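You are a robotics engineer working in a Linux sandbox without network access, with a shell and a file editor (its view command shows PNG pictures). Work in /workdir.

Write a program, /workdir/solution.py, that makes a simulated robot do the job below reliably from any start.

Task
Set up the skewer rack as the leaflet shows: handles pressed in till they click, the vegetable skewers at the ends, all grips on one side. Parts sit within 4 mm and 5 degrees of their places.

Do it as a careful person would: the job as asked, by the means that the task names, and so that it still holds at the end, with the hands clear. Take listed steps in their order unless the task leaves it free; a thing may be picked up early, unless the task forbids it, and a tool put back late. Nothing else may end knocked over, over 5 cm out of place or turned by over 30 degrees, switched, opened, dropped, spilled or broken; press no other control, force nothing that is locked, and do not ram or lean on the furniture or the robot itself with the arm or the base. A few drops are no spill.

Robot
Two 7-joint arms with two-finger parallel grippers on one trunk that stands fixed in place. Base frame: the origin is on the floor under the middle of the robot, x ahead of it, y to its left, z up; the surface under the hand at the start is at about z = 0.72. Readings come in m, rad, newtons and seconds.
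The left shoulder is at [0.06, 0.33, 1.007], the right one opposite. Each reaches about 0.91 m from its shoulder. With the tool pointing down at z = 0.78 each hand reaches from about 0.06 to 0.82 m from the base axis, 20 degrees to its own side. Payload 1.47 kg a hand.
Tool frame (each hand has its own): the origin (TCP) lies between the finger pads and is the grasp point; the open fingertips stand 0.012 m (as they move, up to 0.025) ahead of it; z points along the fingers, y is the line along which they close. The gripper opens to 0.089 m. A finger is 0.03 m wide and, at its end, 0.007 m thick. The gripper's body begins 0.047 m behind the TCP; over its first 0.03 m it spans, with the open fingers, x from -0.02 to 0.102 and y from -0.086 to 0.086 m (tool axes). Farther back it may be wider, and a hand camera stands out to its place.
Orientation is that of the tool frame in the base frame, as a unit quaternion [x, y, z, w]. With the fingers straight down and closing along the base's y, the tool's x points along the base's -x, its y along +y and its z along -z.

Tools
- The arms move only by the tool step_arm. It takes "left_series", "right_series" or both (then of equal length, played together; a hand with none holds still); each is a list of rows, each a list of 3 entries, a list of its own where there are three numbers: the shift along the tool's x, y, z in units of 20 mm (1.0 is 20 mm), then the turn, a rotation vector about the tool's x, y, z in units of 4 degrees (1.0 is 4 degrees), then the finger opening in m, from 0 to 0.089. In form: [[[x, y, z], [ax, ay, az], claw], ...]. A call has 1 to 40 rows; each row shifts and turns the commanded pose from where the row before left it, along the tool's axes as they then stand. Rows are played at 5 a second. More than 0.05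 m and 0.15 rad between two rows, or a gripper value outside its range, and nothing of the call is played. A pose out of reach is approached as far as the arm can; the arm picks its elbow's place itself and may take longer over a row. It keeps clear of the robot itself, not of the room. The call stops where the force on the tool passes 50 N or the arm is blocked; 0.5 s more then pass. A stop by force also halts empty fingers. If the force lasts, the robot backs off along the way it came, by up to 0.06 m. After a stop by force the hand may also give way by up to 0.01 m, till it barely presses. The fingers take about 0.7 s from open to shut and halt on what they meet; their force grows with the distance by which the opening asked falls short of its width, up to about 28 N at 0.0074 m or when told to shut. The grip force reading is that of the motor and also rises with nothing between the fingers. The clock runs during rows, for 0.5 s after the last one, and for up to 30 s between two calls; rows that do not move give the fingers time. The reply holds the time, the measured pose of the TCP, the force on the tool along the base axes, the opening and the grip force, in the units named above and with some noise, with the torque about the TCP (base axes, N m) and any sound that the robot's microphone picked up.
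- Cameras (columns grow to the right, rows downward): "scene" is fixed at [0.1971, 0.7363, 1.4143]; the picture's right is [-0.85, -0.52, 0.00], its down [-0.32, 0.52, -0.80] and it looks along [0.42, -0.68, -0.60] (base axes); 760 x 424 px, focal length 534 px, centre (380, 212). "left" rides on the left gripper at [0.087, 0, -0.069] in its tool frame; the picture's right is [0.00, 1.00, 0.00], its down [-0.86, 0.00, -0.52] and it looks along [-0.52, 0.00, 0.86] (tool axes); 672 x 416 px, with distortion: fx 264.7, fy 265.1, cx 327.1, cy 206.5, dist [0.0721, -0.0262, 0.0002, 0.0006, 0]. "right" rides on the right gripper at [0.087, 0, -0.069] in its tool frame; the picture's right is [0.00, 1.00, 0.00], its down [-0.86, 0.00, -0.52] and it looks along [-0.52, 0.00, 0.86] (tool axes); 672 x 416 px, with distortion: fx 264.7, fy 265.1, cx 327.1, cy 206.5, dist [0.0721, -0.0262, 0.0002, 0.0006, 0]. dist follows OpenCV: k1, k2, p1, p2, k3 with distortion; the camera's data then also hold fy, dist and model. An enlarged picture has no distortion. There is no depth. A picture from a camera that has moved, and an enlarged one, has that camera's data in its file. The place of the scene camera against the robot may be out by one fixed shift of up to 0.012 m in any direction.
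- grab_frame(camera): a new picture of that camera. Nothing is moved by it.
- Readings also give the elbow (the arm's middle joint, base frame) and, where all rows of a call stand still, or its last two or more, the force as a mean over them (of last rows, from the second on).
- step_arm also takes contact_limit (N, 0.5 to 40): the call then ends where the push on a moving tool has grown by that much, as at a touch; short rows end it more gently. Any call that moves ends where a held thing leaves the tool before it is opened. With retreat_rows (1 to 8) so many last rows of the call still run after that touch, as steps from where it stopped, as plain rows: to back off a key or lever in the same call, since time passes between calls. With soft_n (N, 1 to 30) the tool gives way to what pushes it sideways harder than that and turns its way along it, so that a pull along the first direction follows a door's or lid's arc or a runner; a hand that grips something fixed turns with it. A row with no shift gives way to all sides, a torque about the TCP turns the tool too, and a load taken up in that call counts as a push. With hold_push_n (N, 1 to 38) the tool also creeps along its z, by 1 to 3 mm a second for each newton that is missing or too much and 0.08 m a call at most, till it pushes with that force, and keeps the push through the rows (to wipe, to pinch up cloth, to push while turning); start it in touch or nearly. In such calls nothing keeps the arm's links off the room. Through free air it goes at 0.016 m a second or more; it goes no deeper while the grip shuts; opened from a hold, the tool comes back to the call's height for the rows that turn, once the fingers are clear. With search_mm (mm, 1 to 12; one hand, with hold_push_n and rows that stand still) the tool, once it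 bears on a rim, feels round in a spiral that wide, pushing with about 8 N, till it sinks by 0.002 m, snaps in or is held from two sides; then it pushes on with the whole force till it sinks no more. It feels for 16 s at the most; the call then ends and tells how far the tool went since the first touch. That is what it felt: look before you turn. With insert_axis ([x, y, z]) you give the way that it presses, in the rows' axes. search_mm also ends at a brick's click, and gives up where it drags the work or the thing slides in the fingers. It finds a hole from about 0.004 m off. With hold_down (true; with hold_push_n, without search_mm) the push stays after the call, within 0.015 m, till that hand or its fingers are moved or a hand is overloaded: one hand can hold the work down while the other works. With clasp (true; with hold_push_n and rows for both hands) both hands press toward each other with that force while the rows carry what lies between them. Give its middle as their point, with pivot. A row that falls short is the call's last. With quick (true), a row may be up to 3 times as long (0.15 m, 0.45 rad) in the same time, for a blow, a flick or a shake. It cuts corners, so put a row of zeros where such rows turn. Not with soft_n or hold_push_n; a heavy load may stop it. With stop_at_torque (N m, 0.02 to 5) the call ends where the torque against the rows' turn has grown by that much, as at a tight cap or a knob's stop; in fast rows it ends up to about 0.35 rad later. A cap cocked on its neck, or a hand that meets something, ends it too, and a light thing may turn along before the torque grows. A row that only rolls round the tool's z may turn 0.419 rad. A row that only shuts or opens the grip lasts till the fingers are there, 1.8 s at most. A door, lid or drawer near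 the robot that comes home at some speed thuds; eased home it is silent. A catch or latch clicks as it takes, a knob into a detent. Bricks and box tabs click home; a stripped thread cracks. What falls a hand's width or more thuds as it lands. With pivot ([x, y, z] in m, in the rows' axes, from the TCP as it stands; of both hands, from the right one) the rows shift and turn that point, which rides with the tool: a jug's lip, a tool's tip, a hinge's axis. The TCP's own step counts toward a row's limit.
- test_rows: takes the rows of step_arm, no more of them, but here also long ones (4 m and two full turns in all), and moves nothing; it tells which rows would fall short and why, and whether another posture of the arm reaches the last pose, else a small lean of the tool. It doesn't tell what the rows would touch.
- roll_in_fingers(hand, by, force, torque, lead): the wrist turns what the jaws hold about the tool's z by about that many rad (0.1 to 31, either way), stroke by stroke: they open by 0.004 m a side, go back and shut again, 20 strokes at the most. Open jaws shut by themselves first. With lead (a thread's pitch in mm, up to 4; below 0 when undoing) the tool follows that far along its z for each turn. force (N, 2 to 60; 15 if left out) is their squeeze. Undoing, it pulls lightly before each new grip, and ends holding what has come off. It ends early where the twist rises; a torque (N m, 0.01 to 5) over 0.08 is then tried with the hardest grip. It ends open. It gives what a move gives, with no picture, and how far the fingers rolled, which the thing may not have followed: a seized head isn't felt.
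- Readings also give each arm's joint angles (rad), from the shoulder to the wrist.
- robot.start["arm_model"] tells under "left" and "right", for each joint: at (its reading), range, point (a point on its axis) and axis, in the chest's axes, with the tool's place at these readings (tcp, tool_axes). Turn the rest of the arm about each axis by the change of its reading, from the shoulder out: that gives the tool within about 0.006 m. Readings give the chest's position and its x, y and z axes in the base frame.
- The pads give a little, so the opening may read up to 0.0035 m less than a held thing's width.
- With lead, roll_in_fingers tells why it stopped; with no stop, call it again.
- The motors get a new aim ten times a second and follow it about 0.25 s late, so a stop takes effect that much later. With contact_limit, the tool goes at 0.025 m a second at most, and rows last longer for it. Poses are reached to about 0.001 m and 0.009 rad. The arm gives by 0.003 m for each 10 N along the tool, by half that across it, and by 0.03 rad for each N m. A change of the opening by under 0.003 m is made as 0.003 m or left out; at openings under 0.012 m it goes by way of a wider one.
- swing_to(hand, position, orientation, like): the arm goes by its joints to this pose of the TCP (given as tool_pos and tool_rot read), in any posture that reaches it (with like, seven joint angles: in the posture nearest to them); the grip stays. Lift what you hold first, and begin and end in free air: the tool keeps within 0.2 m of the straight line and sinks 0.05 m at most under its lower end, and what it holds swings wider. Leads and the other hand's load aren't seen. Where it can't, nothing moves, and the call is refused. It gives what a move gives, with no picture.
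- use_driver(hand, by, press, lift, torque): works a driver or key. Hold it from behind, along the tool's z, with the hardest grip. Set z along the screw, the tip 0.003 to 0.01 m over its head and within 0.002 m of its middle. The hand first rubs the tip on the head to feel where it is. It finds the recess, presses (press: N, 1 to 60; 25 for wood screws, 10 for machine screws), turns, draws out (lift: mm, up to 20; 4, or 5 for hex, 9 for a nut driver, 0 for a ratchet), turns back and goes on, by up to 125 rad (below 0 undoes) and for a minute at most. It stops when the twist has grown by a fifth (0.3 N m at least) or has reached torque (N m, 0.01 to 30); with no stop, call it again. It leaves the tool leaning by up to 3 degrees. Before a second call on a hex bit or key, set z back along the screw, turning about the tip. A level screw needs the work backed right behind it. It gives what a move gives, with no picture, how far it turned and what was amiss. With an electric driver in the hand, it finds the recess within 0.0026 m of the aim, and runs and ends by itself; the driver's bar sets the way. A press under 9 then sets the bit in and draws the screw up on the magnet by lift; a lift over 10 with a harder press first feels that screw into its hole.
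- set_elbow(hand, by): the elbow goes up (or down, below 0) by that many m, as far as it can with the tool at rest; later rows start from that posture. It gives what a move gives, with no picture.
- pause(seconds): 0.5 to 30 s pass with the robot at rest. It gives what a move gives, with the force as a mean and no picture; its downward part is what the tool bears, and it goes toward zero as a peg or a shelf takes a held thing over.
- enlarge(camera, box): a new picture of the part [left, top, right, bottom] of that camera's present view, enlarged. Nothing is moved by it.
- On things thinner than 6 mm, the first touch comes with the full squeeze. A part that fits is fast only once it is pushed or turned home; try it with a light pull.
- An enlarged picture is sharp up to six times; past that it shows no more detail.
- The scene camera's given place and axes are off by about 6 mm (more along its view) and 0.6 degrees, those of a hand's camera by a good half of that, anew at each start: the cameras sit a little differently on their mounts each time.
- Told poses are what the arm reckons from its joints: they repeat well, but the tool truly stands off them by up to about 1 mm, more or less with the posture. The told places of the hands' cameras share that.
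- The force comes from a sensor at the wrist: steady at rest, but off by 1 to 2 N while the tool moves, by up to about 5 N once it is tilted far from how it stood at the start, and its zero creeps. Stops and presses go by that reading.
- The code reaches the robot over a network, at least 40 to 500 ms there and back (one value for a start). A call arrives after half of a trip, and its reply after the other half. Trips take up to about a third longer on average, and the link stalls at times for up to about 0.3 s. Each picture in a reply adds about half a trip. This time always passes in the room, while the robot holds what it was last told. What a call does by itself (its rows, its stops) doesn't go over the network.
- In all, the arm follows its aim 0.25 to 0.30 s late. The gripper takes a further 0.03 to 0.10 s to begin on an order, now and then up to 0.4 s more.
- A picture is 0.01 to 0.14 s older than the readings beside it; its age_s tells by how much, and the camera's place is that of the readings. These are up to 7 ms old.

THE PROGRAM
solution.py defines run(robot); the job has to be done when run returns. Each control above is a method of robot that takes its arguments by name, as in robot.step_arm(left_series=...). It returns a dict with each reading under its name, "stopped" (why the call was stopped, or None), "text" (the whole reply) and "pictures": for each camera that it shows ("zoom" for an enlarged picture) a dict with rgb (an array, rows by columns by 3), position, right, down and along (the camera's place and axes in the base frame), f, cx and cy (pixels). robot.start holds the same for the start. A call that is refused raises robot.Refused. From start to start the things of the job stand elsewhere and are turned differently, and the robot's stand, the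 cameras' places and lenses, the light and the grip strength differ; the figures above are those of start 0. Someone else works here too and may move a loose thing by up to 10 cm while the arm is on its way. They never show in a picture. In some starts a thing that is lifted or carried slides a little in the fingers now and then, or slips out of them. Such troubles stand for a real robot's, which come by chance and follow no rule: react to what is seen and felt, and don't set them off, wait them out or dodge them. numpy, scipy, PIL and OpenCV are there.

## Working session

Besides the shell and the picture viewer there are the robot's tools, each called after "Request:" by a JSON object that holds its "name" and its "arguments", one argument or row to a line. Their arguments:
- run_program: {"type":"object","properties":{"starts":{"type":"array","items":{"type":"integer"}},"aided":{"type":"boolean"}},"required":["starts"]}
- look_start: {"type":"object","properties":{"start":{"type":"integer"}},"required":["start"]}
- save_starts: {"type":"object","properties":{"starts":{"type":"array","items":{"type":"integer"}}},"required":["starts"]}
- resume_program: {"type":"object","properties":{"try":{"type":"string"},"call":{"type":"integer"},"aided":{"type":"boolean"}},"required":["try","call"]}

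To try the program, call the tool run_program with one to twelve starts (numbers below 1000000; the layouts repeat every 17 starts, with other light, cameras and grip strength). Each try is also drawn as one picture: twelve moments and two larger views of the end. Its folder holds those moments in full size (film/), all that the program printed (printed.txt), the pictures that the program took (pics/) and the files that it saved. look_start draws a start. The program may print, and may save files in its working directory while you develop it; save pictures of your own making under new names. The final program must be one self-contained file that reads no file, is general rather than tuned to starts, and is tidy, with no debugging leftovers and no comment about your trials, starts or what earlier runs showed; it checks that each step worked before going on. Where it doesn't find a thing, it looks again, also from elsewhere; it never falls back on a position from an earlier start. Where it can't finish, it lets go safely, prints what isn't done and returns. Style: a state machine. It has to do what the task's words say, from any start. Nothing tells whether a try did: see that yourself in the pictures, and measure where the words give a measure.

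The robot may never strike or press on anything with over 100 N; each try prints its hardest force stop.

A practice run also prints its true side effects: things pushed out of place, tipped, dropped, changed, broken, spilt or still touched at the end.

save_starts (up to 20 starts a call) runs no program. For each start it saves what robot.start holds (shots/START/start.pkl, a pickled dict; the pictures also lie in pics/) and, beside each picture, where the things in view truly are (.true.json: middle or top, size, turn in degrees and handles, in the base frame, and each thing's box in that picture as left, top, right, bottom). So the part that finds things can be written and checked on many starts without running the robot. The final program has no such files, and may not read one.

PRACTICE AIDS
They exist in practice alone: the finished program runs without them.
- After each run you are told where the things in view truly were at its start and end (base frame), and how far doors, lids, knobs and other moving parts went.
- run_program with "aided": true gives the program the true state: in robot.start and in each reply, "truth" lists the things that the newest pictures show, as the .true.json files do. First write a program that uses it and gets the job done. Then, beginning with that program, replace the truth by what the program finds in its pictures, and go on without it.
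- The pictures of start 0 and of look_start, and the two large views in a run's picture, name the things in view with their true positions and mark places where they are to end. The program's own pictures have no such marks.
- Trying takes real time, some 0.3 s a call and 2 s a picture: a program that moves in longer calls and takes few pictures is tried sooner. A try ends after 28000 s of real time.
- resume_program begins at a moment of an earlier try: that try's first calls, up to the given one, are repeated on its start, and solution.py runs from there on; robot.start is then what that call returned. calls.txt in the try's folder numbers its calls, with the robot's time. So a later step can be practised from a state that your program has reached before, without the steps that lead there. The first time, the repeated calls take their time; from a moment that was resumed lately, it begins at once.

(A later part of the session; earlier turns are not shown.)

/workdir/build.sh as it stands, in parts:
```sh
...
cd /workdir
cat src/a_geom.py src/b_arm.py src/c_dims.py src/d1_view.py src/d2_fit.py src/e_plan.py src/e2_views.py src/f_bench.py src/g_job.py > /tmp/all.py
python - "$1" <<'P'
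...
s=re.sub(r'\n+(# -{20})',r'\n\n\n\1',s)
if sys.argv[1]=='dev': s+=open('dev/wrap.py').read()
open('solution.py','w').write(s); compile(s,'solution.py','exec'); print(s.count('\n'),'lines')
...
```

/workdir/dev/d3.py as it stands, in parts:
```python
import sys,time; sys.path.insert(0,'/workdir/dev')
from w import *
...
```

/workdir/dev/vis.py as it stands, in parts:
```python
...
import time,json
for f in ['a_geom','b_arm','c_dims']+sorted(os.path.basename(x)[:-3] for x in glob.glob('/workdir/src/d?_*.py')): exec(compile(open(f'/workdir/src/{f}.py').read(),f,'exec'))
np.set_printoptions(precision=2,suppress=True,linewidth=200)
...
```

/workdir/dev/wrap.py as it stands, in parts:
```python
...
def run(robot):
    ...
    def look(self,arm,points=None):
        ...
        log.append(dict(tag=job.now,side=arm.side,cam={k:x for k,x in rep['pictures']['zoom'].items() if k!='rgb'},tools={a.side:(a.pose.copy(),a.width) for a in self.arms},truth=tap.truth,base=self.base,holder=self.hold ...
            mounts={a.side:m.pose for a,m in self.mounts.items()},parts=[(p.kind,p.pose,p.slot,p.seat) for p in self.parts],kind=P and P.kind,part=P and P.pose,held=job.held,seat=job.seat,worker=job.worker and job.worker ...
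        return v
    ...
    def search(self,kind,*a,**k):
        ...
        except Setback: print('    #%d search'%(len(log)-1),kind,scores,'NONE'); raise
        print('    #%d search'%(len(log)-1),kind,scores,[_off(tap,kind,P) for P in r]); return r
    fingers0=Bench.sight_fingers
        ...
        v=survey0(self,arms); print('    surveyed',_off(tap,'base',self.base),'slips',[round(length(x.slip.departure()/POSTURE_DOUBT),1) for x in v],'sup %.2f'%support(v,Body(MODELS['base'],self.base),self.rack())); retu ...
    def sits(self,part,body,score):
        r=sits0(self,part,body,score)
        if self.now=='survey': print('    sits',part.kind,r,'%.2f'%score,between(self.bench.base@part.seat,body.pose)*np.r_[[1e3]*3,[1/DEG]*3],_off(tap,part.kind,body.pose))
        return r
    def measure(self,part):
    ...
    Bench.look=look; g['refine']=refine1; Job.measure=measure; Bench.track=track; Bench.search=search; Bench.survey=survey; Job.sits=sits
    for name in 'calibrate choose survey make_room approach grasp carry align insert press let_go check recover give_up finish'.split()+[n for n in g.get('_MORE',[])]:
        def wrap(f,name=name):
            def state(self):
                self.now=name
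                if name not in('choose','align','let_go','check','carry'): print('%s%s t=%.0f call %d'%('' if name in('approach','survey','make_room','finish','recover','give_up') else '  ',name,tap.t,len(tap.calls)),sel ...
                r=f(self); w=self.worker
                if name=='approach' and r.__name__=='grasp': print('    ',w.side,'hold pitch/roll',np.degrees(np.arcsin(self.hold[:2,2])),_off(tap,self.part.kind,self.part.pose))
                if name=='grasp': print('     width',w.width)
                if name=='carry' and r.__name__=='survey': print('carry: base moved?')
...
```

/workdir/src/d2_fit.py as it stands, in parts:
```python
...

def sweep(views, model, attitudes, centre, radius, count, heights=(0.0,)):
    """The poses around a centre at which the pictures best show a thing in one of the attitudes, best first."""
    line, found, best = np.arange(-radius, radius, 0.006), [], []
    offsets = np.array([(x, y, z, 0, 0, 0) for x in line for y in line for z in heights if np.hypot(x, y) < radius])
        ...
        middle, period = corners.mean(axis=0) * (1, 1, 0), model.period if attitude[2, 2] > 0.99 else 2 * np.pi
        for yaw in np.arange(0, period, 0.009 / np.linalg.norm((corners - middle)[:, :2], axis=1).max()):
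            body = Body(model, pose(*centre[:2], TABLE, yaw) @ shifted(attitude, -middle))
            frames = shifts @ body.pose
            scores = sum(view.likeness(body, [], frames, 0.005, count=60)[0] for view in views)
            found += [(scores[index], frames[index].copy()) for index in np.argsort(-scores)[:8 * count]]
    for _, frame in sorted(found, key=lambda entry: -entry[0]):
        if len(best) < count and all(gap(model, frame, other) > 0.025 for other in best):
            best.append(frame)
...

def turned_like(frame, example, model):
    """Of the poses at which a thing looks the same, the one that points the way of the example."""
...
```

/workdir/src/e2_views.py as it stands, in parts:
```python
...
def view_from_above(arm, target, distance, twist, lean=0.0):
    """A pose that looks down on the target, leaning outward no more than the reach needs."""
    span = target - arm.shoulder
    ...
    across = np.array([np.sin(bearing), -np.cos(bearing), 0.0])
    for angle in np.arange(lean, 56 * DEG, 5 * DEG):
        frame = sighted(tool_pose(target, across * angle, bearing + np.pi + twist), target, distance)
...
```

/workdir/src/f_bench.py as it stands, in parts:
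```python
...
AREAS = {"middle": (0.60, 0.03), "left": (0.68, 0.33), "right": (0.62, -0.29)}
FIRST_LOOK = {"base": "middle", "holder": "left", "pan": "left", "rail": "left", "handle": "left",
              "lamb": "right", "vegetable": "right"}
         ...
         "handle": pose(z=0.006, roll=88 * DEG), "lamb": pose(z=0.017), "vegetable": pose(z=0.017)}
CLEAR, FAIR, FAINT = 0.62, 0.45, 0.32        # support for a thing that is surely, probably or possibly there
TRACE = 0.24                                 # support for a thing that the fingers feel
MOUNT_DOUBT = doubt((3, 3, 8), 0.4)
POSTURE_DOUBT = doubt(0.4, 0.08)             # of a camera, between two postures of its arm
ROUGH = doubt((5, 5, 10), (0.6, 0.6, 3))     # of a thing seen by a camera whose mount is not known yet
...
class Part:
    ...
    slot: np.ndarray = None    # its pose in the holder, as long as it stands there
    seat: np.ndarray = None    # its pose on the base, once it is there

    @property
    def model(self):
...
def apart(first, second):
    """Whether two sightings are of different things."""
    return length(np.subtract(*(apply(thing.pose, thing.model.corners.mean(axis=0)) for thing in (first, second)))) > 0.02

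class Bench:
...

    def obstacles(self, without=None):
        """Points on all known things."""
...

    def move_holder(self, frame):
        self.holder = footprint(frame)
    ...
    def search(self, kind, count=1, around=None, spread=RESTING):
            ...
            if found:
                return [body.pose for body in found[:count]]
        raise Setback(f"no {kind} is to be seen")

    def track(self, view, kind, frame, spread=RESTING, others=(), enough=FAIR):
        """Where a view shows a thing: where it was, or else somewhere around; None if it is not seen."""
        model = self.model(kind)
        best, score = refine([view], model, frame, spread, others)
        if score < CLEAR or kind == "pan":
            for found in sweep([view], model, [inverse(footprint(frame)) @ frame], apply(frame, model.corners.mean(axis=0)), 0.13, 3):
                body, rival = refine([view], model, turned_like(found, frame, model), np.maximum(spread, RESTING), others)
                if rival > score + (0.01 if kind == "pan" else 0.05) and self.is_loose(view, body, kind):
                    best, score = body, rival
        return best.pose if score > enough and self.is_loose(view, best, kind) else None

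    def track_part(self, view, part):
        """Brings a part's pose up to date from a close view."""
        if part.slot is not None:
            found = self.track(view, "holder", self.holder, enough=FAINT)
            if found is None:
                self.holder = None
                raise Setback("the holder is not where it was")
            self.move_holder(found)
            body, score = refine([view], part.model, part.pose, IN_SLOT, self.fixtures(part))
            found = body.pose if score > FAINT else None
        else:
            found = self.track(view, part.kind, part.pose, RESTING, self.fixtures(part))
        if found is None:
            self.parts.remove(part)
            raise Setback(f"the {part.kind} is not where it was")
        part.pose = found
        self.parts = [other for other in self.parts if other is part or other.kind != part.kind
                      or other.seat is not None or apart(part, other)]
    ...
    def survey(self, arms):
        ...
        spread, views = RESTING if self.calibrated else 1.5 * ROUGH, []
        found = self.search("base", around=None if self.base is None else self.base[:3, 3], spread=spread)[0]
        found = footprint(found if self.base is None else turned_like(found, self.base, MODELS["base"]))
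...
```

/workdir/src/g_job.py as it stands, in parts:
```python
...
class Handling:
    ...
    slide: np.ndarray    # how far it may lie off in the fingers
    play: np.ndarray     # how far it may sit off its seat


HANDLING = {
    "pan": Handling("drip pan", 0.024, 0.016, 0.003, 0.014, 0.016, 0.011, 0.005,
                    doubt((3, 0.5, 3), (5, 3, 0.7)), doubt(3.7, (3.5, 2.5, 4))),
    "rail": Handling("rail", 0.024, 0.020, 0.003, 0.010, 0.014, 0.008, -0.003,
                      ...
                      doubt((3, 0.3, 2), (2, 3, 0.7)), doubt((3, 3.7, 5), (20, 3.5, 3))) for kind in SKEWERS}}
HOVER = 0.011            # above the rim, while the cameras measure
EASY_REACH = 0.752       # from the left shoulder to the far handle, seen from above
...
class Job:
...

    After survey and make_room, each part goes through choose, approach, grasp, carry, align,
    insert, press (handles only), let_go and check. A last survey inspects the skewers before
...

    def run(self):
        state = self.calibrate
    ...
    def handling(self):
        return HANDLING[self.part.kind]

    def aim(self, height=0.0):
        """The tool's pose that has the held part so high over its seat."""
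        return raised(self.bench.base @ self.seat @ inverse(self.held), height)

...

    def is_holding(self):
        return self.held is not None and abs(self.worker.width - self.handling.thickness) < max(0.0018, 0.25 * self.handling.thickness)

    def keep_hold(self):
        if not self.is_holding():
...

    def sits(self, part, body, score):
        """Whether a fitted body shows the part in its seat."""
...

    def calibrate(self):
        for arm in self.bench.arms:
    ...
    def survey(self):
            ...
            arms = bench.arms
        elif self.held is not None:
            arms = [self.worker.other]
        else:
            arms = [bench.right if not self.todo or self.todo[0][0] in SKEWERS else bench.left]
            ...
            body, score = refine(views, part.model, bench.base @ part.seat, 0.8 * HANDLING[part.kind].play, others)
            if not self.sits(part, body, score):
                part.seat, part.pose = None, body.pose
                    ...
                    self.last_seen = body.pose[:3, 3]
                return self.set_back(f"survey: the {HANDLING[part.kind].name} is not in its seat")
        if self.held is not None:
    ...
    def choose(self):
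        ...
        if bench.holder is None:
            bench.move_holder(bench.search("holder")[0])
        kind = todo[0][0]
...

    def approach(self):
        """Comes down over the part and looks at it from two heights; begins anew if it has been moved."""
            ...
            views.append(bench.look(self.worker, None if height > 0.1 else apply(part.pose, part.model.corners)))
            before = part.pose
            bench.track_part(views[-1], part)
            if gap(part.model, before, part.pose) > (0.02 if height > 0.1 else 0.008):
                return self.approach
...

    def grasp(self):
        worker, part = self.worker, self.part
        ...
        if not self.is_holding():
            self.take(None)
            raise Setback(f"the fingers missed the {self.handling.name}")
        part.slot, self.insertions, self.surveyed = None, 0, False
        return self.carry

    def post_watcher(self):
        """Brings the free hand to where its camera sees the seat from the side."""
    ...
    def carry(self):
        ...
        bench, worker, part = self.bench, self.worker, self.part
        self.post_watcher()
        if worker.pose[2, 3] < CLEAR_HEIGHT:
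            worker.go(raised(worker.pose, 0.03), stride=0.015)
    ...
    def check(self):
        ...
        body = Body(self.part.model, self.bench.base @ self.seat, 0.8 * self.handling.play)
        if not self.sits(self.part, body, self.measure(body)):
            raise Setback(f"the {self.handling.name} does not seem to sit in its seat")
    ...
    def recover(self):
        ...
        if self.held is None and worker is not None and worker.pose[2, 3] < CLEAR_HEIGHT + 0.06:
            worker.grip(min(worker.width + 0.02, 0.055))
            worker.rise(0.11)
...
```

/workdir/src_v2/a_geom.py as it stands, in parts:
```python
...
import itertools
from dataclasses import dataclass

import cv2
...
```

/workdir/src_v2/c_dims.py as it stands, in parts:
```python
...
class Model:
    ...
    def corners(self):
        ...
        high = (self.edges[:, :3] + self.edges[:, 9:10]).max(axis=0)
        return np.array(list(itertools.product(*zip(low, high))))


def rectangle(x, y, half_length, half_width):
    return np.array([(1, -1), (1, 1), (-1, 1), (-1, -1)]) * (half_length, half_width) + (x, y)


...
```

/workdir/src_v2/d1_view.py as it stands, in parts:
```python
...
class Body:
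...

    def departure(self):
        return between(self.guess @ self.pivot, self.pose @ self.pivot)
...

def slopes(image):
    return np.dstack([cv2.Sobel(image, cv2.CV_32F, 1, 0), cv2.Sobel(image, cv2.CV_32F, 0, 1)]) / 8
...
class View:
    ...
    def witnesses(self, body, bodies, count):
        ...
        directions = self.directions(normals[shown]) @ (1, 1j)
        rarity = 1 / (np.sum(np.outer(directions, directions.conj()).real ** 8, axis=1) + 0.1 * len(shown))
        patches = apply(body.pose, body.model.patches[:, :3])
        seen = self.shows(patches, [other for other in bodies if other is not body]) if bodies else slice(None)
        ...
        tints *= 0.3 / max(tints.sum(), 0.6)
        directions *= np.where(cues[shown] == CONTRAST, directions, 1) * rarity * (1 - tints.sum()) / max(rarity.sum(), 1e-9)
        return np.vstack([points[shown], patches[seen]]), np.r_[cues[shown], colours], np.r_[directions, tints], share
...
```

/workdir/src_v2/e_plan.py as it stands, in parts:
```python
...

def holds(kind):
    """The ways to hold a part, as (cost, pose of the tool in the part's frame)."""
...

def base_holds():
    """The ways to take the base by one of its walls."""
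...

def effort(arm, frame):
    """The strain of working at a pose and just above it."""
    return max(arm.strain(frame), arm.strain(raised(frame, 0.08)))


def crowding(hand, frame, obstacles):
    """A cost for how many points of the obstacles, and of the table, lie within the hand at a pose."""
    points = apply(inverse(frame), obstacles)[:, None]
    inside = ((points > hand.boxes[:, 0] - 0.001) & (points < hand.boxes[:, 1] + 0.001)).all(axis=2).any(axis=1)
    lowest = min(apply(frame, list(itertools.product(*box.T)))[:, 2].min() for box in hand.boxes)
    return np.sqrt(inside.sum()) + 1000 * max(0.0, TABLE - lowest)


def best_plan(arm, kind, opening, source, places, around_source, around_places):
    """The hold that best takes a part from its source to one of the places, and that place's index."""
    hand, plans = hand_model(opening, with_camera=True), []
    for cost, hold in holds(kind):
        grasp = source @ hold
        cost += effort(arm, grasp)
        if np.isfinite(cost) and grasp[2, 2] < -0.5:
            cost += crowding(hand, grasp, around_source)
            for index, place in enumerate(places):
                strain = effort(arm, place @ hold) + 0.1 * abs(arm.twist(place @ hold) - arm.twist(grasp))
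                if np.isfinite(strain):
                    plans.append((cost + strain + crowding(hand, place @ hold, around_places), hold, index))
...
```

```bash
cd /workdir; pkill -f dev/d3.py; cat > /tmp/e1.py <<'E'
import sys; sys.path.insert(0,'/workdir/dev')
from sub import sub
def cut(f,a,b,new):
    s=open('/workdir/'+f).read(); i=s.index(a); j=s.index(b,i) if b else len(s); open('/workdir/'+f,'w').write(s[:i]+new+s[j:])
sub('src/a_geom.py','from dataclasses import dataclass\n','from dataclasses import dataclass, replace\n')
# ---- models
sub('src/c_dims.py','''        return np.array(list(itertools.product(*zip(low, high))))
''','''        return np.array(list(itertools.product(*zip(low, high))))

    @functools.cached_property
    def middle(self):
        return self.corners.mean(axis=0)
''')
# ---- views
sub('src/d1_view.py','''    def departure(self):''','''    def points(self):
        return apply(self.pose, self.model.edges[:, :3])

    def contains(self, points, margin):
        """Which of the points lie in one of its boxes, grown by the margin."""
        local, boxes = apply(inverse(self.pose), points)[:, None], self.model.boxes
        return ((local > boxes[:, 0] - margin) & (local < boxes[:, 1] + margin)).all(axis=2).any(axis=1)

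    def departure(self):''')
sub('src/d1_view.py','''def slopes(image):''','''def rarity(directions):
    """Weights that add up to 1 and favour the rare ones among directions, given as complex numbers."""
    weights = 1 / (np.sum(np.outer(directions, directions.conj()).real ** 8, axis=1) + 0.1 * len(directions))
    return weights / max(weights.sum(), 1e-9)


def slopes(image):''')
sub('src/d1_view.py','''        rarity = 1 / (np.sum(np.outer(directions, directions.conj()).real ** 8, axis=1) + 0.1 * len(shown))
''','')
sub('src/d1_view.py',"directions, 1) * rarity * (1 - tints.sum()) / max(rarity.sum(), 1e-9)","directions, 1) * rarity(directions) * (1 - tints.sum())")
s=open('/workdir/src/d1_view.py').read()
s+='''
    def agreement(self, body, bodies):
        """How closely a body's outline lies on the picture's edges; what is out of sight counts for little."""
        _, normals, distance, clearness, noise = self.measure(body, bodies, 0.003)
        closeness = rarity(self.directions(normals) @ (1, 1j)) @ (clearness * np.exp(-0.35 * (distance / noise) ** 2))
        scores, share = self.likeness(body, bodies, body.pose[None], 0.0005)
        return share * (0.6 * closeness + 0.4 * scores[0]) + (1 - share) * 0.22
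'''
open('/workdir/src/d1_view.py','w').write(s)
# ---- fitting
sub('src/d2_fit.py','count, heights=(0.0,)):','count, heights=(0.0,), grain=0.006):')
sub('src/d2_fit.py','np.arange(-radius, radius, 0.006)','np.arange(-radius, radius, grain)')
sub('src/d2_fit.py','np.arange(0, period, 0.009 / np','np.arange(0, period, 1.5 * grain / np')
sub('src/d2_fit.py','frames, 0.005, count=60)','frames, grain / 1.2, count=60)')
sub('src/d2_fit.py','gap(model, frame, other) > 0.025','gap(model, frame, other) > 4.2 * grain')
sub('src/d2_fit.py','''def turned_like(''','''def credit(views, body, others, twins):
    """How well the pictures bear out a body; less if it sinks into others, nothing if it overlays a twin."""
    points = body.points()
    if any(twin.contains(points, 0.002).mean() > 0.35 for twin in twins):
        return 0.0
    sunk = np.any([points[:, 2] < TABLE - 0.002] + [other.contains(points, -0.001) for other in others], axis=0)
    return np.mean([view.agreement(body, [body, *others]) for view in views]) - 0.5 * sunk.mean()


def likeliest(views, model, frames, shake, others, twins):
    """Refines the frames, then shaken copies of the best; gives the body with the most credit, and that credit."""
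    random, found = np.random.default_rng(0), []
    for _ in range(4):
        for frame in frames:
            body = refine(views, model, frame, np.minimum(doubt(4, (7, 7, 4)), 2 * shake), others, model.middle)[0]
            found.append((body, credit(views, body, others, twins)))
        found.sort(key=lambda entry: -entry[1])
        best = []
        for body, _ in found:
            if len(best) < 3 and all(gap(model, body.pose, other) > 0.02 for other in best):
                best.append(body.pose)
        frames = [Body(model, frame, pivot=random.choice(model.edges)[:3]).moved(random.normal(size=6) * shake * (turn > 0))
                  for frame in best for turn in range(8)]
    return found[0]


def turned_like(''')
# ---- holds and plans
cut('src/e_plan.py','def holds(kind):','def base_holds','''def holds(kind, fallen):
    """The ways to hold a part for seating it, as (cost, pose of the tool in the part's frame).

    A part that has fallen may call for awkward ones.
    """
    flips, found = (0.0, np.pi), []
    if kind == "pan":
        for side, flip, pitch, x in itertools.product((-1, 1), flips, range(0, 45, 5), (0, 0.02, 0.04)):
            depth = 0.017 + 0.005 * np.sin(pitch * DEG)
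            hold = wall_hold(-x * np.cos(flip), side * 0.057, PAN[2], depth, flip, pitch * DEG)
            found.append(((pitch / 25) ** 2 + (x / 0.025) ** 2, hold))
    elif kind == "rail":
        for flip, pitch, x in itertools.product(flips, range(-10, 40, 5), (0, -0.03, 0.03) if fallen else (0,)):
            found.append(((pitch / 20) ** 2 + (x / 0.03) ** 2, wall_hold(x, 0, RAIL[2], 0.029, flip, pitch * DEG)))
    elif kind == "handle":
        for flip, pitch, roll in itertools.product(flips, range(-10, 25, 5), range(-30, 35, 5)):
            hold = bar_hold(0, HANDLE_GRIP_HEIGHT, 0.019, flip, pitch * DEG, roll * DEG)
            found.append(((pitch / 15) ** 2 + (roll / 15) ** 2, hold))
    else:
        for flip, pitch, roll in itertools.product(flips[:1 + fallen], range(-16 * fallen, 20, 4), range(-16, 20, 4)):
            overlap = 0.009 - PAD_HALF_WIDTH * abs(np.sin(pitch * DEG)) - 0.018 * abs(np.sin(roll * DEG))
            if overlap > 0.0038:
                hold = bar_hold(0.002, 0, overlap, flip, pitch * DEG, roll * DEG)
                found.append(((pitch / 12) ** 2 + (roll / 12) ** 2 + flip, hold))
    return sorted(found, key=lambda entry: entry[0])


def flat_holds(kind):
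    """The ways to pick up what lies on its side: a rail by its edges, a handle by a post."""
    found = []
    for face, flip, side in itertools.product((-1, 1), (0, np.pi), (-1, 1)):
        onto = pose(roll=face * np.pi / 2) @ pose(yaw=flip)
        if kind == "rail":
            found.append((0.0, pose(side * 0.03, 0, RAIL[2] / 2) @ onto @ pose(z=-0.0135)))
        else:
            for pitch, roll in itertools.product((-20, 0, 20), (-25, 0, 25)):
                lean = pose(yaw=np.pi / 2, roll=roll * DEG) @ pose(pitch=pitch * DEG)
                hold = pose(side * HOLE[1], 0, 0.035) @ onto @ lean @ pose(z=0.007 - FINGERTIP)
                found.append(((pitch / 20) ** 2 + (roll / 20) ** 2, hold))
    return found


def meeting_places(giver):
    """Poses in the air at which a part leans toward the arm that is to take it over."""
    return [pose(0.46, 0, TABLE + 0.19, yaw * DEG, 0, giver.sign * 45 * DEG) @ pose(yaw=flip)
            for yaw, flip in itertools.product((0, -20, 20), (0, np.pi))]


''')
cut('src/e_plan.py','def crowding(',None,'''def crowding(hand, frame, obstacles):
    """A cost for how many points of the obstacles, and of the table, lie within the hand at a pose."""
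    lowest = min(apply(frame, list(itertools.product(*box.T)))[:, 2].min() for box in hand.boxes)
    return 2 * np.sqrt(Body(hand, frame).contains(obstacles, 0.001).sum()) + 1000 * max(0.0, TABLE - lowest)


def hand_points(opening):
    """Points all through a gripper and a little around it."""
    boxes = hand_model(opening, with_camera=True).boxes + np.array([[-0.004], [0.004]])
    return np.array([point for box in boxes for point in itertools.product(
        *(np.linspace(low, high, int((high - low) / 0.012) + 2) for low, high in box.T))])


def best_plan(arm, ways, opening, source, places, around_source, around_places, misses=()):
    """The cost of the best way to take a part from its source to one of the places, its hold and that place.

    It shuns the tool's poses at which the part has been missed before.
    """
    hand, plans = hand_model(opening, with_camera=True), [(np.inf, None, None)]
    for cost, hold in ways:
        grasp = source @ hold
        cost += effort(arm, grasp) + sum(3 for miss in misses if length(between(miss, grasp) / doubt(15, 12)) < 1)
        if np.isfinite(cost):
            cost += crowding(hand, grasp, around_source)
            for place in places:
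                strain = effort(arm, place @ hold) + 0.1 * abs(arm.twist(place @ hold) - arm.twist(grasp))
                if np.isfinite(strain):
                    plans.append((cost + strain + crowding(hand, place @ hold, around_places), hold, place))
    return min(plans, key=lambda plan: plan[0])
''')
sub('src/e_plan.py','''    return max(arm.strain(frame), arm.strain(raised(frame, 0.08)))''','''    return max(arm.strain(frame), arm.strain(raised(frame, 0.08))) if frame[2, 2] < -0.5 else np.inf''')
sub('src/e2_views.py','''    """A pose that looks down on the target, leaning outward no more than the reach needs."""''','''    """A pose that looks down on the target, leaning outward as asked or as the reach needs."""''')
sub('src/e2_views.py',"    for angle in np.arange(lean, 56 * DEG, 5 * DEG):","    for angle in sorted(np.arange(0, 56, 5) * DEG, key=lambda angle: abs(angle - lean)):")
# ---- bench
cut('src/f_bench.py','FIRST_LOOK = {','CLEAR, FAIR','''FIRST_LOOK = {"base": "middle", "holder": "left", "pan": "left", "lamb": "right", "vegetable": "right"}
LYING = collections.defaultdict(pose, {kind: pose(z=0.017) for kind in SKEWERS})
FALLEN = {"pan": ((0, -12, 12), (0, 12, 24), 0.04),      # pitches and rolls in degrees, and the greatest height
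          "rail": ((0,), (0, 24, 46, 68, 90, 110), 0.04),
          "handle": ((0, -25, 25), (0, 30, 60, 88, 115), 0.04),
          **{kind: ((0, -8, 8, -16, 16, -25, 25), (0,), 0.07) for kind in SKEWERS}}
''')
sub('src/f_bench.py','''    seat: np.ndarray = None    # its pose on the base, once it is there
''','''    seat: np.ndarray = None    # its pose on the base, once it is there
    fallen: bool = False       # whether it may lie anyhow
''')
sub('src/f_bench.py',"apply(thing.pose, thing.model.corners.mean(axis=0))","apply(thing.pose, thing.model.middle)")
sub('src/f_bench.py',"apply(frame, model.corners.mean(axis=0))","apply(frame, model.middle)")
cut('src/f_bench.py','    def obstacles(self','    def move_holder','''    def loose(self, without=None):
        """The bodies of the parts that lie about."""
        return [Body(part.model, part.pose) for part in self.parts
                if part.slot is None and part.seat is None and part is not without]

''')
sub('src/f_bench.py','''                return [body.pose for body in found[:count]]
        raise Setback(f"no {kind} is to be seen")
''','''                return [body.pose for body in found[:count]]
        return []

    def locate(self, kind, **options):
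        for frame in self.search(kind, **options):
            return frame
        raise Setback(f"no {kind} is to be seen")

    def find_fallen(self, part, place, guesses):
        """Looks from three sides, then closer, for a part that may lie anyhow near a place; its body or None."""
        model, (pitches, rolls, top) = part.model, FALLEN[part.kind]
        turns = [pose(pitch=pitch * DEG, roll=roll * DEG) for pitch, roll in itertools.product(pitches, rolls)]
        attitudes = [raised(turn, -apply(turn, model.corners)[:, 2].min()) for turn in turns]
        shake = doubt((12, 2, 4), (0, 6, 2)) if part.kind in SKEWERS else doubt(3, (20, 10, 4))
        stowed = [Body(other.model, other.pose) for other in self.parts if other.slot is not None]
        twins = [body for body in stowed + self.rack() + self.loose(without=part)
                 if length(body.model.corners - model.corners) < 0.001]
        views, frames = [], list(guesses)
        for distance, radius, grain in ((0.33, 0.15, 0.008), (0.27, 0.035, 0.005)):
            arm, target = self.left if place[1] > -0.05 else self.right, np.r_[place[:2], TABLE + 0.025]
            points = target + (radius + length(model.corners[0] - model.middle)) * np.array([X, Y, -X, -Y])
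            views += [self.look_down(arm, target, distance, twist * DEG, lean * DEG, points)
                      for twist, lean in ((-110, 20), (0, 0), (110, 20))]
            frames += sweep(views[-3:], model, attitudes, target, radius, 12, np.arange(0, top, 1.7 * grain), grain)
            body, score = likeliest(views, model, frames, shake, self.fixtures(), twins)
            place, frames = apply(body.pose, model.middle), [body.pose, *guesses]
        return body if score > FOUND and self.is_loose(views[-1], body, part.kind) else None
''')
sub('src/f_bench.py','''TRACE = 0.24                                 # support for a thing that the fingers feel
''','''TRACE = 0.24                                 # support for a thing that the fingers feel
FOUND = 0.4                                  # credit for a fallen part
''')
sub('src/f_bench.py','''            found = body.pose if score > FAINT else None
        else:
            found = self.track(view, part.kind, part.pose, RESTING, self.fixtures(part))
        if found is None:
            self.parts.remove(part)
            raise''','''            found = body.pose if score > FAINT else None
        else:
            found = self.track(view, part.kind, part.pose, RESTING, self.fixtures(part))
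        if found is None:
            part.slot, part.fallen = None, True
            if part.kind not in STOWED:
                self.parts.remove(part)
            raise''')
sub('src/f_bench.py','''self.search("base", around=None if self.base is None else self.base[:3, 3], spread=spread)[0]''','''self.locate("base", around=None if self.base is None else self.base[:3, 3], spread=spread)''')
# ---- job
sub('src/g_job.py','''HOVER = 0.011 ''','''FLAT_HANDLING = {"rail": replace(HANDLING["rail"], opening=0.076, release=0.076, thickness=0.059, pinch=0.015),
                 "handle": replace(HANDLING["handle"], opening=0.024, release=0.024, thickness=0.005, pinch=0.018)}
TIPPED = pose(roll=28 * DEG)    # a skewer that has fallen is let go like this, so that its blade tips flat
HOVER = 0.011 ''')
cut('src/g_job.py','    After survey and make_room','    def run(self)','''    After calibrate, survey and make_room, each part goes through choose, approach, grasp, carry,
    align, insert, press (handles only), let_go and check. A last survey inspects the skewers before
    finish. A setback leads to recover; too many lead to give_up. A part that has fallen goes through
    seek and reach instead of approach, and through hand_over if it lay on its side.
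    """

    def __init__(self, robot):
        self.bench, self.refusal = Bench(robot), robot.Refused
        self.steps = []                 # the kinds and seats of the leaflet, in its order
        self.part = self.worker = self.hold = self.seat = None
        self.relay = None               # where the other hand takes the part over, and its hold
        self.held = None                # the pose of the part in the tool's frame, while it is held
        self.misses = []                # the tool's poses at which the part could not be taken
        self.tare = np.zeros(3)
        self.last_seen = None           # where a part got lost
        self.surveyed = False           # whether the rack has been surveyed since it was last touched
        self.setbacks = collections.Counter()
        self.approaches = self.insertions = 0

''')
sub('src/g_job.py','''        return HANDLING[self.part.kind]

''','''        return (FLAT_HANDLING if self.relay else HANDLING)[self.part.kind]

    @property
    def place(self):
        """The pose in which the part is to be let go."""
        tipped = self.part.fallen and self.part.kind in SKEWERS
        return self.bench.base @ self.seat @ (TIPPED if tipped else pose())

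''')
sub('src/g_job.py',"raised(self.bench.base @ self.seat @ inverse(self.held), height)","raised(self.place @ inverse(self.held), height)")
cut('src/g_job.py','    def is_holding(self)','    def keep_hold','''    def is_holding(self):
        return self.held is not None and self.handling.is_between(self.worker)

''')
sub('src/g_job.py','''    play: np.ndarray     # how far it may sit off its seat
''','''    play: np.ndarray     # how far it may sit off its seat

    def is_between(self, arm):
        """Whether the shut fingers read as they do with the part between them."""
        return abs(arm.width - self.thickness) < max(0.0018, 0.25 * self.thickness)
''')
cut('src/g_job.py','    def sits(self','    def calibrate','''    def sits(self, kind, seat, body):
        """Whether a fitted body shows a part in its seat."""
        return np.all(abs(between(self.bench.base @ seat, body.pose)) < HANDLING[kind].play)

''')
cut('src/g_job.py','            if not self.sits(part, body, score):','                return self.set_back(f"survey','''            if score < FAINT or not self.sits(part.kind, part.seat, body):
                part.seat, part.pose, part.fallen = None, body.pose, True
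''')
cut('src/g_job.py','            bench.move_holder(bench.search("holder")[0])','    def approach(self)','''            bench.move_holder(bench.locate("holder"))
        kind = todo[0][0]
        spare = [part for part in bench.parts if part.kind == kind and part.seat is None]
        if not spare:
            spare = [Part(kind, frame) for frame in bench.search(kind, sum(wanted == kind for wanted, _ in todo))]
            spare = spare or [Part(kind, pose(*AREAS[FIRST_LOOK[kind]], TABLE), fallen=True)]
            bench.parts += spare
        if self.part not in spare:
            self.part = min(spare, key=lambda part: (not part.fallen, length(part.pose[:2, 3] - bench.base[:2, 3])))
        self.approaches = 0
        return self.seek if self.part.fallen else self.approach

    def plan(self):
        """Settles which arm takes the part, how it holds it and which way round it is seated."""
        bench, part, seats, plans = self.bench, self.part, self.todo[0][1], []
        ways, opening, places = holds(part.kind, part.fallen), HANDLING[part.kind].opening, []
        for self.seat in seats:
            places.append(self.place)
        around = np.vstack([body.points() for body in bench.fixtures(part) + bench.loose(without=part)])
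        beside_seat = np.vstack([around[:0]] + [body.points() for body in bench.rack()])
        for arm in sorted(bench.arms, key=lambda arm: length(part.pose[:3, 3] - arm.shoulder)):
            plans.append((*best_plan(arm, ways, opening, part.pose, places, around, beside_seat, self.misses), arm, None))
            if not part.fallen and np.isfinite(plans[-1][0]):
                break
            if part.fallen and part.kind in FLAT_HANDLING:
                flat = FLAT_HANDLING[part.kind]
                cost, hold, meeting = best_plan(arm, flat_holds(part.kind), flat.opening, part.pose, meeting_places(arm),
                                                around, around[:0], self.misses)
                if np.isfinite(cost):
                    giver = apply(meeting @ hold, hand_points(flat.thickness))
                    further, second, place = best_plan(arm.other, ways, opening, meeting, places, giver, beside_seat)
                    plans.append((cost + further + 3, hold, place, arm, (meeting, second)))
        cost, self.hold, place, self.worker, self.relay = min(plans, key=lambda plan: plan[0])
        if not np.isfinite(cost):
            raise Setback(f"no arm can take the {self.handling.name} to its seat")
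        self.seat = next(seat for seat, each in zip(seats, places) if each is place)

    def seek(self):
        """Looks for a part that has fallen: where it got lost, and then all over the table."""
        bench, part, seats = self.bench, self.part, self.todo[0][1]
        first = apply(part.pose, part.model.middle) if self.last_seen is None else self.last_seen
        for place in [first, *sorted(AREAS.values(), key=lambda area: length(area - first[:2]))]:
            body = bench.find_fallen(part, place, [part.pose, bench.base @ seats[0]])
            if body is not None:
                part.pose, self.last_seen = body.pose, None
                if part.kind != "handle":
                    part.seat = next((seat for seat in seats if self.sits(part.kind, seat, body)), None)
                return self.reach if part.seat is None else self.survey
        raise Setback(f"the {self.handling.name} is nowhere to be seen")

    def reach(self):
        """Comes down slowly over a part that has fallen."""
        self.plan()
        worker, goal = self.worker, self.part.pose @ self.hold
        self.bench.make_way(worker, goal)
        worker.opening = self.handling.opening
        worker.travel(raised(before(goal), 0.06), slack=0.04)
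        if worker.feel(before(goal), 4):
            self.misses.append(goal)
            raise Setback(f"the hand met something above the {self.handling.name}")
        return self.grasp

''')
sub('src/g_job.py',"            before = part.pose\n","            earlier = part.pose\n")
sub('src/g_job.py',"gap(part.model, before, part.pose)","gap(part.model, earlier, part.pose)")
cut('src/g_job.py','    def grasp(self)','    def post_watcher','''    def close_on(self, arm, frame, hold, handling):
        """Feels the way to a hold on a part and shuts the fingers; gives the part's pose in the tool's frame."""
        goal = frame @ hold
        arm.go(before(goal))
        if arm.feel(goal, 4):
            if arm.pose[2, 3] > goal[2, 3] + 0.004:
                raise Setback(f"the fingers met something above the {handling.name}")
            arm.nudge(0.0015 * UP)
        arm.grip(0)
        if not handling.is_between(arm):
            raise Setback(f"the fingers missed the {handling.name}")
        return shifted(inverse(hold), -between(goal, arm.pose)[:3] * (1, 0, 1))

    def grasp(self):
        part = self.part
        self.misses.append(part.pose @ self.hold)
        self.take(self.close_on(self.worker, part.pose, self.hold, self.handling))
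        part.slot, self.misses, self.insertions, self.surveyed = None, [], 0, False
        if part.fallen:
            self.worker.go(raised(self.worker.pose, 0.03), stride=0.01)
            self.bench.park(self.worker)
        return self.carry

    def hand_over(self):
        """Holds the part out, and has the other hand take it the way that it can be seated."""
        bench, part, giver, taker = self.bench, self.part, self.worker, self.worker.other
        (meeting, hold), handling = self.relay, HANDLING[part.kind]
        bench.park(taker)
        giver.travel(meeting @ inverse(self.held), stride=0.03)
        taker.opening, views = handling.opening, []
        try:
            for back in (0.11, 0.05):
                taker.go(giver.pose @ self.held @ hold @ pose(z=-back))
                self.keep_hold()
                views += [bench.look(arm, apply(giver.pose, giver.cargo)) for arm in (giver, taker)]
                pinch = apply(inverse(self.held), self.handling.pinch * Z)
                body = refine(views, part.model, giver.pose @ self.held, doubt(2.5, 5), pivot=pinch)[0]
                self.take(inverse(giver.pose) @ body.pose)
            held = self.close_on(taker, body.pose, hold, handling)
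        except Setback:
            taker.grip(handling.opening)
            taker.go(taker.pose @ pose(z=-0.06), slack=0.04)
            raise
        giver.grip(self.handling.release)
        self.take(None)
        self.worker, self.relay, part.pose = taker, None, footprint(part.pose)
        self.take(held)
        giver.go(giver.pose @ pose(z=-0.08), stride=0.02, slack=0.04)
        bench.park(giver)
        bench.park(taker)
        return self.carry

''')
sub('src/g_job.py','''        self.post_watcher()
        if worker''','''        if self.relay:
            return self.hand_over
        self.post_watcher()
        self.keep_hold()
        if worker''')
sub('src/g_job.py',"        if not self.sits(self.part, body, self.measure(body)):","        if self.measure(body) < FAINT or not self.sits(self.part.kind, self.seat, body):")
sub('src/g_job.py','''            self.take(None)
            self.bench.parts.remove(self.part)
            self.part, self.last_seen = None, worker.pose[:3, 3]
''','''            self.part.fallen, self.last_seen = True, apply(worker.pose @ self.held, self.part.model.middle)
            self.take(None)
''')
sub('src/g_job.py',"worker.grip(min(worker.width + 0.02, 0.055))","worker.grip(min(max(worker.width + 0.016, worker.opening), WIDE_OPEN))")
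sub('src/g_job.py','''        if self.held is not None:
            return self.carry
''','''        if self.held is not None:
            return self.carry
''')
sub('src/e_plan.py','''def effort(arm, frame):''','''def before(goal):
    """The pose from which the open fingers slide onto a hold, as nearly from above as they can."""
    return shifted(goal, 0.032 * unit(UP - goal[2, 1] * goal[:3, 1]))


def effort(arm, frame):''')
# ---- wrapper
sub('dev/wrap.py','''    def sits(self,part,body,score):
        r=sits0(self,part,body,score)
        if self.now=='survey': print('    sits',part.kind,r,'%.2f'%score,between(self.bench.base@part.seat,body.pose)*np.r_[[1e3]*3,[1/DEG]*3],_off(tap,part.kind,body.pose))
''','''    likeliest0=likeliest
    def likeliest1(*a):
        t0=time.process_time(); b,s=likeliest0(*a); k=job.part.kind; print('    #%d likeliest %.2f'%(len(log)-3,s),_off(tap,k,b.pose,sum((e['truth'] for e in log[-3:]),[])),'cpu %.0f'%time.process_time()); log[-1]['found']=b.pose; return b,s
    g['likeliest']=likeliest1
    def sits(self,kind,seat,body):
        r=sits0(self,kind,seat,body)
        if self.now=='survey': print('    sits',kind,r,scores[-1:],between(self.bench.base@seat,body.pose)*np.r_[[1e3]*3,[1/DEG]*3],_off(tap,kind,body.pose))
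''')
sub('dev/wrap.py',"'calibrate choose survey","'seek reach hand_over calibrate choose survey")
sub('dev/wrap.py',"self.part.kind if name=='approach' else ''","self.part.kind if name in('approach','seek') else ''")
sub('dev/wrap.py',"name in('approach','survey','make_room'","name in('approach','seek','survey','make_room'")
sub('dev/wrap.py',"                if name=='grasp': print","                if name=='reach': print('    ',w.side,'relay',bool(self.relay),'hold',self.hold[:3,3]*1e3,self.hold[:3,2],'tilt %.0f'%np.degrees(np.arccos(-w.pose[2,2])))\n                if name in('grasp','hand_over'): print")
sub('dev/wrap.py',"[_off(tap,kind,P) for P in r]); return r","[_off(tap,kind,P) for P in r] or 'NONE'); return r")
sub('dev/wrap.py',"held=job.held,seat=job.seat,","held=job.held,seat=job.seat,last_seen=job.last_seen,")
E
python /tmp/e1.py; ./build.sh dev; python dev/lint.py
cat > dev/inj_drop.py <<'E'


# ---- drop injection
import random as _rnd
_DROPS=__DROPS__
def _inject(job,tap):
    rng=_rnd.Random(int(tap.start['left_tool_pos'][0]*1e4+tap.start['right_tool_pos'][1]*1e4)+__SEED__)
    carry0=Job.carry; done=[]
    def carry(self):
        part=self.part
        if part.kind not in _DROPS or part in done or sum(p.kind==part.kind for p in done)>=_DROPS[part.kind]: return carry0(self)
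        done.append(part); self.now='carry'; w=self.worker
        self.post_watcher(); w.go(raised(w.pose,0.03),stride=0.015)
        rows=w.rows(w.route(self.aim())[:-1],0.03); n=len(rows); u=rng.uniform(*__RANGE__)
        if u<0.85:
            k=max(1,int(n*u/0.85)); rows=rows[:k+2]
            for r in rows[k:]: r[2]=self.handling.thickness+0.012
            w.opening=self.handling.thickness+0.012; w.play(rows)
        else:
            w.play(rows); w.go(self.aim(self.handling.mouth+HOVER)); w.grip(self.handling.thickness+0.012)
        tap.pause(seconds=1.0)
        raise Setback('INJECTED u %.2f'%u)
    Job.carry=carry
    if __STOP__:
        choose0=Job.choose
        def choose(self):
            return self.finish if self.todo and self.todo[0][0]==__STOP__ else choose0(self)
        Job.choose=choose
E
cat > dev/mkdrop.sh <<'E'
#!/bin/sh
cd /workdir; ./build.sh dev; sed "s/__DROPS__/$1/; s/__SEED__/$2/; s/__RANGE__/$3/; s/__STOP__/$4/g" dev/inj_drop.py >> solution.py; python -c "compile(open('solution.py').read(),'s','exec')"
E
chmod +x dev/mkdrop.sh
```

```text
1856 lines
undefined set()
unused {None}
attrs never read set()
attrs never set set()
long lines [360, 428, 467, 671, 723, 790, 1034, 1091, 1185, 1264, 1273, 1664] 1753
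```

```bash
cd /workdir; cat > /tmp/e1.py <<'E'
import sys,re; sys.path.insert(0,'/workdir/dev')
from sub import sub
for f in('e_plan','g_job'):
    s=open(f'/workdir/src/{f}.py').read(); s=re.sub(r'\bbefore\(goal\)','lead_in(goal)',s); open(f'/workdir/src/{f}.py','w').write(s)
sub('src/g_job.py','''    @property
    def place(self):
        """The pose in which the part is to be let go."""
        tipped = self.part.fallen and self.part.kind in SKEWERS
        return self.bench.base @ self.seat @ (TIPPED if tipped else pose())
''','''    def place(self, seat):
        """The pose in which the part is to be let go in a seat."""
        return self.bench.base @ seat @ (TIPPED if self.part.fallen and self.part.kind in SKEWERS else pose())
''')
sub('src/g_job.py',"raised(self.place @ inverse","raised(self.place(self.seat) @ inverse")
sub('src/g_job.py','''HANDLING[part.kind].opening, []
        for self.seat in seats:
            places.append(self.place)
''','''HANDLING[part.kind].opening, [*map(self.place, seats)]
''')
sub('src/g_job.py',"        self.approaches = 0\n        return self.seek","        self.relay, self.approaches = None, 0\n        return self.seek")
sub('src/g_job.py',"            worker.grip(min(max(worker.width + 0.016, worker.opening), WIDE_OPEN))\n","            worker.grip(worker.opening or min(worker.width + 0.016, WIDE_OPEN))\n")
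E
python /tmp/e1.py; dev/mkdrop.sh "dict(pan=1,rail=2,handle=2)" 1 "(0.2,0.85)" "'lamb'"; python dev/lint.py
cat > dev/rec.py <<'E'
import sys,glob,re
run=int(sys.argv[1]); starts=sys.argv[2:] or ['*']
for s in starts:
  for d in sorted(glob.glob(f'/workdir/runs/{run:03d}_start{s}'),key=lambda d:int(d.split('start')[1])):
    print('==',d.split('_')[-1]); last=None; on=False
    for l in open(d+'/out.txt').read().split('\n'):
        l=re.sub(r'\s+',' ',l).strip().replace('[ ','[')
        if l.startswith('seek t'): on=True
        if l.startswith('approach t'): on=False
        if 'DROP' in l: continue
        if re.match(r'\w+: |Not in|CRASH|Trace|File|\w+Error|JUDGE',l) or any(w in l for w in('STOPPED','NONE',' False ')) or on and (any(w in l for w in('likeliest','relay','width','seek t','-> ','heard'))):
            if l!=last: print(' ',re.sub('; the commanded.* t ',' t ',l)[:150]); last=l
E
```

```text
1852 lines
undefined set()
unused {None}
attrs never read set()
attrs never set set()
long lines [360, 428, 467, 671, 723, 790, 1034, 1091, 1185, 1264, 1273, 1660] 1749
```

Request:
{"name": "run_program", "arguments": {
  "starts": [55,57,60,61],
  "aided": true
}}

```text
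start 55: the program ran to its end; ended at 1293 s after 350 calls; force stops 0; side effects: none; picture: runs/019_start55/film.png
truly, at the start (base frame, m): skewer rack base middle [0.521, 0.028, 0.731], turned -165.0 degrees; drip pan middle [0.772, 0.437, 0.733], turned 0.0 degrees; notched rail middle [0.489, 0.335, 0.756], turned -112.0 degrees; notched rail middle [0.54, 0.314, 0.756], turned -112.0 degrees; vegetable skewer middle [0.627, -0.193, 0.737], turned -87.0 degrees; lamb skewer middle [0.625, -0.152, 0.737], turned -89.0 degrees; lamb skewer middle [0.628, -0.234, 0.737], turned -87.0 degrees; lamb skewer middle [0.634, -0.357, 0.737], turned -88.0 degrees; lamb skewer middle [0.63, -0.275, 0.737], turned -87.0 degrees; vegetable skewer middle [0.632, -0.316, 0.737], turned -88.0 degrees; rack handle middle [0.458, 0.412, 0.765], turned -22.0 degrees; rack handle middle [0.413, 0.301, 0.765], turned -22.0 degrees; skewer platter middle [0.632, -0.254, 0.725], turned -88.0 degrees; rail holder middle [0.487, 0.335, 0.73], turned -112.0 degrees
truly, at the end (base frame, m): skewer rack base middle [0.521, 0.028, 0.731], turned -165.0 degrees; drip pan middle [0.519, 0.026, 0.741], turned 15.0 degrees; notched rail middle [0.488, 0.335, 0.756], turned -113.0 degrees; notched rail middle [0.56, -0.084, 0.721], turned -169.0 degrees; vegetable skewer middle [0.627, -0.193, 0.737], turned -87.0 degrees; lamb skewer middle [0.625, -0.152, 0.737], turned -89.0 degrees; lamb skewer middle [0.628, -0.234, 0.737], turned -87.0 degrees; lamb skewer middle [0.634, -0.357, 0.737], turned -88.0 degrees; lamb skewer middle [0.63, -0.275, 0.737], turned -87.0 degrees; vegetable skewer middle [0.632, -0.316, 0.737], turned -88.0 degrees; rack handle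 middle [0.458, 0.413, 0.765], turned -23.0 degrees; rack handle middle [0.412, 0.302, 0.765], turned -23.0 degrees; rail holder middle [0.486, 0.336, 0.73], turned -113.0 degrees; skewer platter middle [0.632, -0.254, 0.725], turned -88.0 degrees; press lid middle [0.55, 0.56, 0.737], turned -90.0 degrees; spindle holder middle [0.66, 0.57, 0.738], turned -90.0 degrees
solution.py:1838: RuntimeWarning: invalid value encountered in arccos
  if name=='reach': print('    ',w.side,'relay',bool(self.relay),'hold',self.hold[:3,3]*1e3,self.hold[:3,2],'tilt %.0f'%np.degrees(np.arccos(-w.pose[2,2])))

start 57: the program ran to its end; ended at 1165 s after 437 calls; force stops 0; side effects: none; picture: runs/019_start57/film.png
truly, at the start (base frame, m): skewer rack base middle [0.663, 0.044, 0.731], turned 162.0 degrees; drip pan middle [0.757, 0.35, 0.733], turned -119.0 degrees; notched rail middle [0.496, 0.32, 0.756], turned -54.0 degrees; notched rail middle [0.541, 0.352, 0.756], turned -54.0 degrees; vegetable skewer middle [0.66, -0.189, 0.737], turned -91.0 degrees; lamb skewer middle [0.662, -0.148, 0.737], turned -93.0 degrees; lamb skewer middle [0.658, -0.23, 0.737], turned -92.0 degrees; lamb skewer middle [0.653, -0.353, 0.737], turned -93.0 degrees; lamb skewer middle [0.657, -0.271, 0.737], turned -91.0 degrees; vegetable skewer middle [0.655, -0.312, 0.737], turned -92.0 degrees; rack handle middle [0.414, 0.335, 0.765], turned 36.0 degrees; rack handle middle [0.484, 0.238, 0.765], turned 36.0 degrees; rail holder middle [0.495, 0.319, 0.73], turned -54.0 degrees; skewer platter middle [0.661, -0.251, 0.725], turned -92.0 degrees
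truly, at the end (base frame, m): skewer rack base middle [0.628, 0.052, 0.731], turned 162.0 degrees; drip pan middle [0.629, 0.053, 0.741], turned 162.0 degrees; notched rail middle [0.59, 0.238, 0.739], turned -52.0 degrees; notched rail middle [0.606, -0.015, 0.758], turned -18.0 degrees; vegetable skewer middle [0.66, -0.189, 0.737], turned -91.0 degrees; lamb skewer middle [0.662, -0.148, 0.737], turned -93.0 degrees; lamb skewer middle [0.658, -0.23, 0.737], turned -92.0 degrees; lamb skewer middle [0.653, -0.353, 0.737], turned -93.0 degrees; lamb skewer middle [0.657, -0.271, 0.737], turned -91.0 degrees; vegetable skewer middle [0.655, -0.312, 0.737], turned -92.0 degrees; rack handle middle [0.424, 0.344, 0.765], turned 35.0 degrees; rack handle middle [0.493, 0.246, 0.765], turned 35.0 degrees; rail holder middle [0.504, 0.327, 0.73], turned -55.0 degrees; skewer platter middle [0.661, -0.251, 0.725], turned -92.0 degrees; press lid middle [0.6, 0.56, 0.737], turned -90.0 degrees

start 60: the program ran to its end; ended at 1092 s after 397 calls; force stops 0; side effects: none; picture: runs/019_start60/film.png
truly, at the start (base frame, m): skewer rack base middle [0.67, -0.017, 0.731], turned 91.0 degrees; drip pan middle [0.874, 0.315, 0.733], turned -154.0 degrees; notched rail middle [0.549, 0.282, 0.756], turned -69.0 degrees; notched rail middle [0.6, 0.302, 0.756], turned -69.0 degrees; vegetable skewer middle [0.703, -0.309, 0.737], turned -90.0 degrees; lamb skewer middle [0.704, -0.267, 0.737], turned -92.0 degrees; lamb skewer middle [0.702, -0.349, 0.737], turned -91.0 degrees; lamb skewer middle [0.699, -0.472, 0.737], turned -92.0 degrees; lamb skewer middle [0.701, -0.391, 0.737], turned -90.0 degrees; vegetable skewer middle [0.7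, -0.431, 0.737], turned -91.0 degrees; rack handle middle [0.473, 0.316, 0.765], turned 21.0 degrees; rack handle middle [0.517, 0.205, 0.765], turned 21.0 degrees; skewer platter middle [0.705, -0.37, 0.725], turned -91.0 degrees; rail holder middle [0.547, 0.281, 0.73], turned -69.0 degrees
truly, at the end (base frame, m): skewer rack base middle [0.633, -0.006, 0.731], turned 91.0 degrees; drip pan middle [0.634, -0.006, 0.741], turned 91.0 degrees; notched rail middle [0.755, 0.047, 0.721], turned -86.0 degrees; notched rail middle [0.703, -0.005, 0.758], turned -89.0 degrees; vegetable skewer middle [0.703, -0.309, 0.737], turned -90.0 degrees; lamb skewer middle [0.704, -0.267, 0.737], turned -92.0 degrees; lamb skewer middle [0.702, -0.349, 0.737], turned -91.0 degrees; lamb skewer middle [0.699, -0.472, 0.737], turned -92.0 degrees; lamb skewer middle [0.701, -0.391, 0.737], turned -90.0 degrees; vegetable skewer middle [0.7, -0.431, 0.737], turned -91.0 degrees; rack handle middle [0.478, 0.319, 0.765], turned 21.0 degrees; rack handle middle [0.52, 0.207, 0.765], turned 21.0 degrees; rail holder middle [0.551, 0.283, 0.73], turned -69.0 degrees; press spindle middle [0.71, 0.47, 0.772], turned -90.0 degrees; skewer platter middle [0.705, -0.37, 0.725], turned -91.0 degrees; spindle holder middle [0.71, 0.47, 0.738], turned -90.0 degrees

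start 61: the program ran to its end; ended at 780 s after 279 calls; force stops 1, the hardest at 66 N; side effects: none; picture: runs/019_start61/film.png
truly, at the start (base frame, m): skewer rack base middle [0.524, 0.035, 0.731], turned 0.0 degrees; drip pan middle [0.801, 0.237, 0.733], turned -92.0 degrees; notched rail middle [0.595, 0.273, 0.756], turned -84.0 degrees; notched rail middle [0.65, 0.278, 0.756], turned -84.0 degrees; vegetable skewer middle [0.627, -0.172, 0.737], turned -91.0 degrees; lamb skewer middle [0.628, -0.13, 0.737], turned -93.0 degrees; lamb skewer middle [0.625, -0.213, 0.737], turned -91.0 degrees; lamb skewer middle [0.621, -0.335, 0.737], turned -92.0 degrees; lamb skewer middle [0.624, -0.254, 0.737], turned -91.0 degrees; vegetable skewer middle [0.623, -0.294, 0.737], turned -92.0 degrees; rack handle middle [0.531, 0.327, 0.765], turned 6.0 degrees; rack handle middle [0.543, 0.208, 0.765], turned 6.0 degrees; rail holder middle [0.593, 0.273, 0.73], turned -84.0 degrees; skewer platter middle [0.628, -0.233, 0.725], turned -92.0 degrees
truly, at the end (base frame, m): skewer rack base middle [0.524, 0.035, 0.731], turned 0.0 degrees; drip pan middle [0.523, 0.036, 0.741], turned 180.0 degrees; notched rail middle [0.516, 0.035, 0.775], turned 172.0 degrees; notched rail middle [0.563, 0.334, 0.721], turned 98.0 degrees; vegetable skewer middle [0.627, -0.172, 0.737], turned -91.0 degrees; lamb skewer middle [0.628, -0.13, 0.737], turned -93.0 degrees; lamb skewer middle [0.625, -0.213, 0.737], turned -91.0 degrees; lamb skewer middle [0.621, -0.335, 0.737], turned -92.0 degrees; lamb skewer middle [0.624, -0.254, 0.737], turned -91.0 degrees; vegetable skewer middle [0.623, -0.294, 0.737], turned -92.0 degrees; rack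 handle middle [0.607, 0.1, 0.799], turned -98.0 degrees; rack handle middle [0.488, 0.117, 0.799], turned -98.0 degrees; skewer platter middle [0.628, -0.233, 0.725], turned -92.0 degrees; press spindle middle [0.71, 0.52, 0.772], turned -90.0 degrees; rail holder middle [0.54, 0.053, 0.764], turned 172.0 degrees
```

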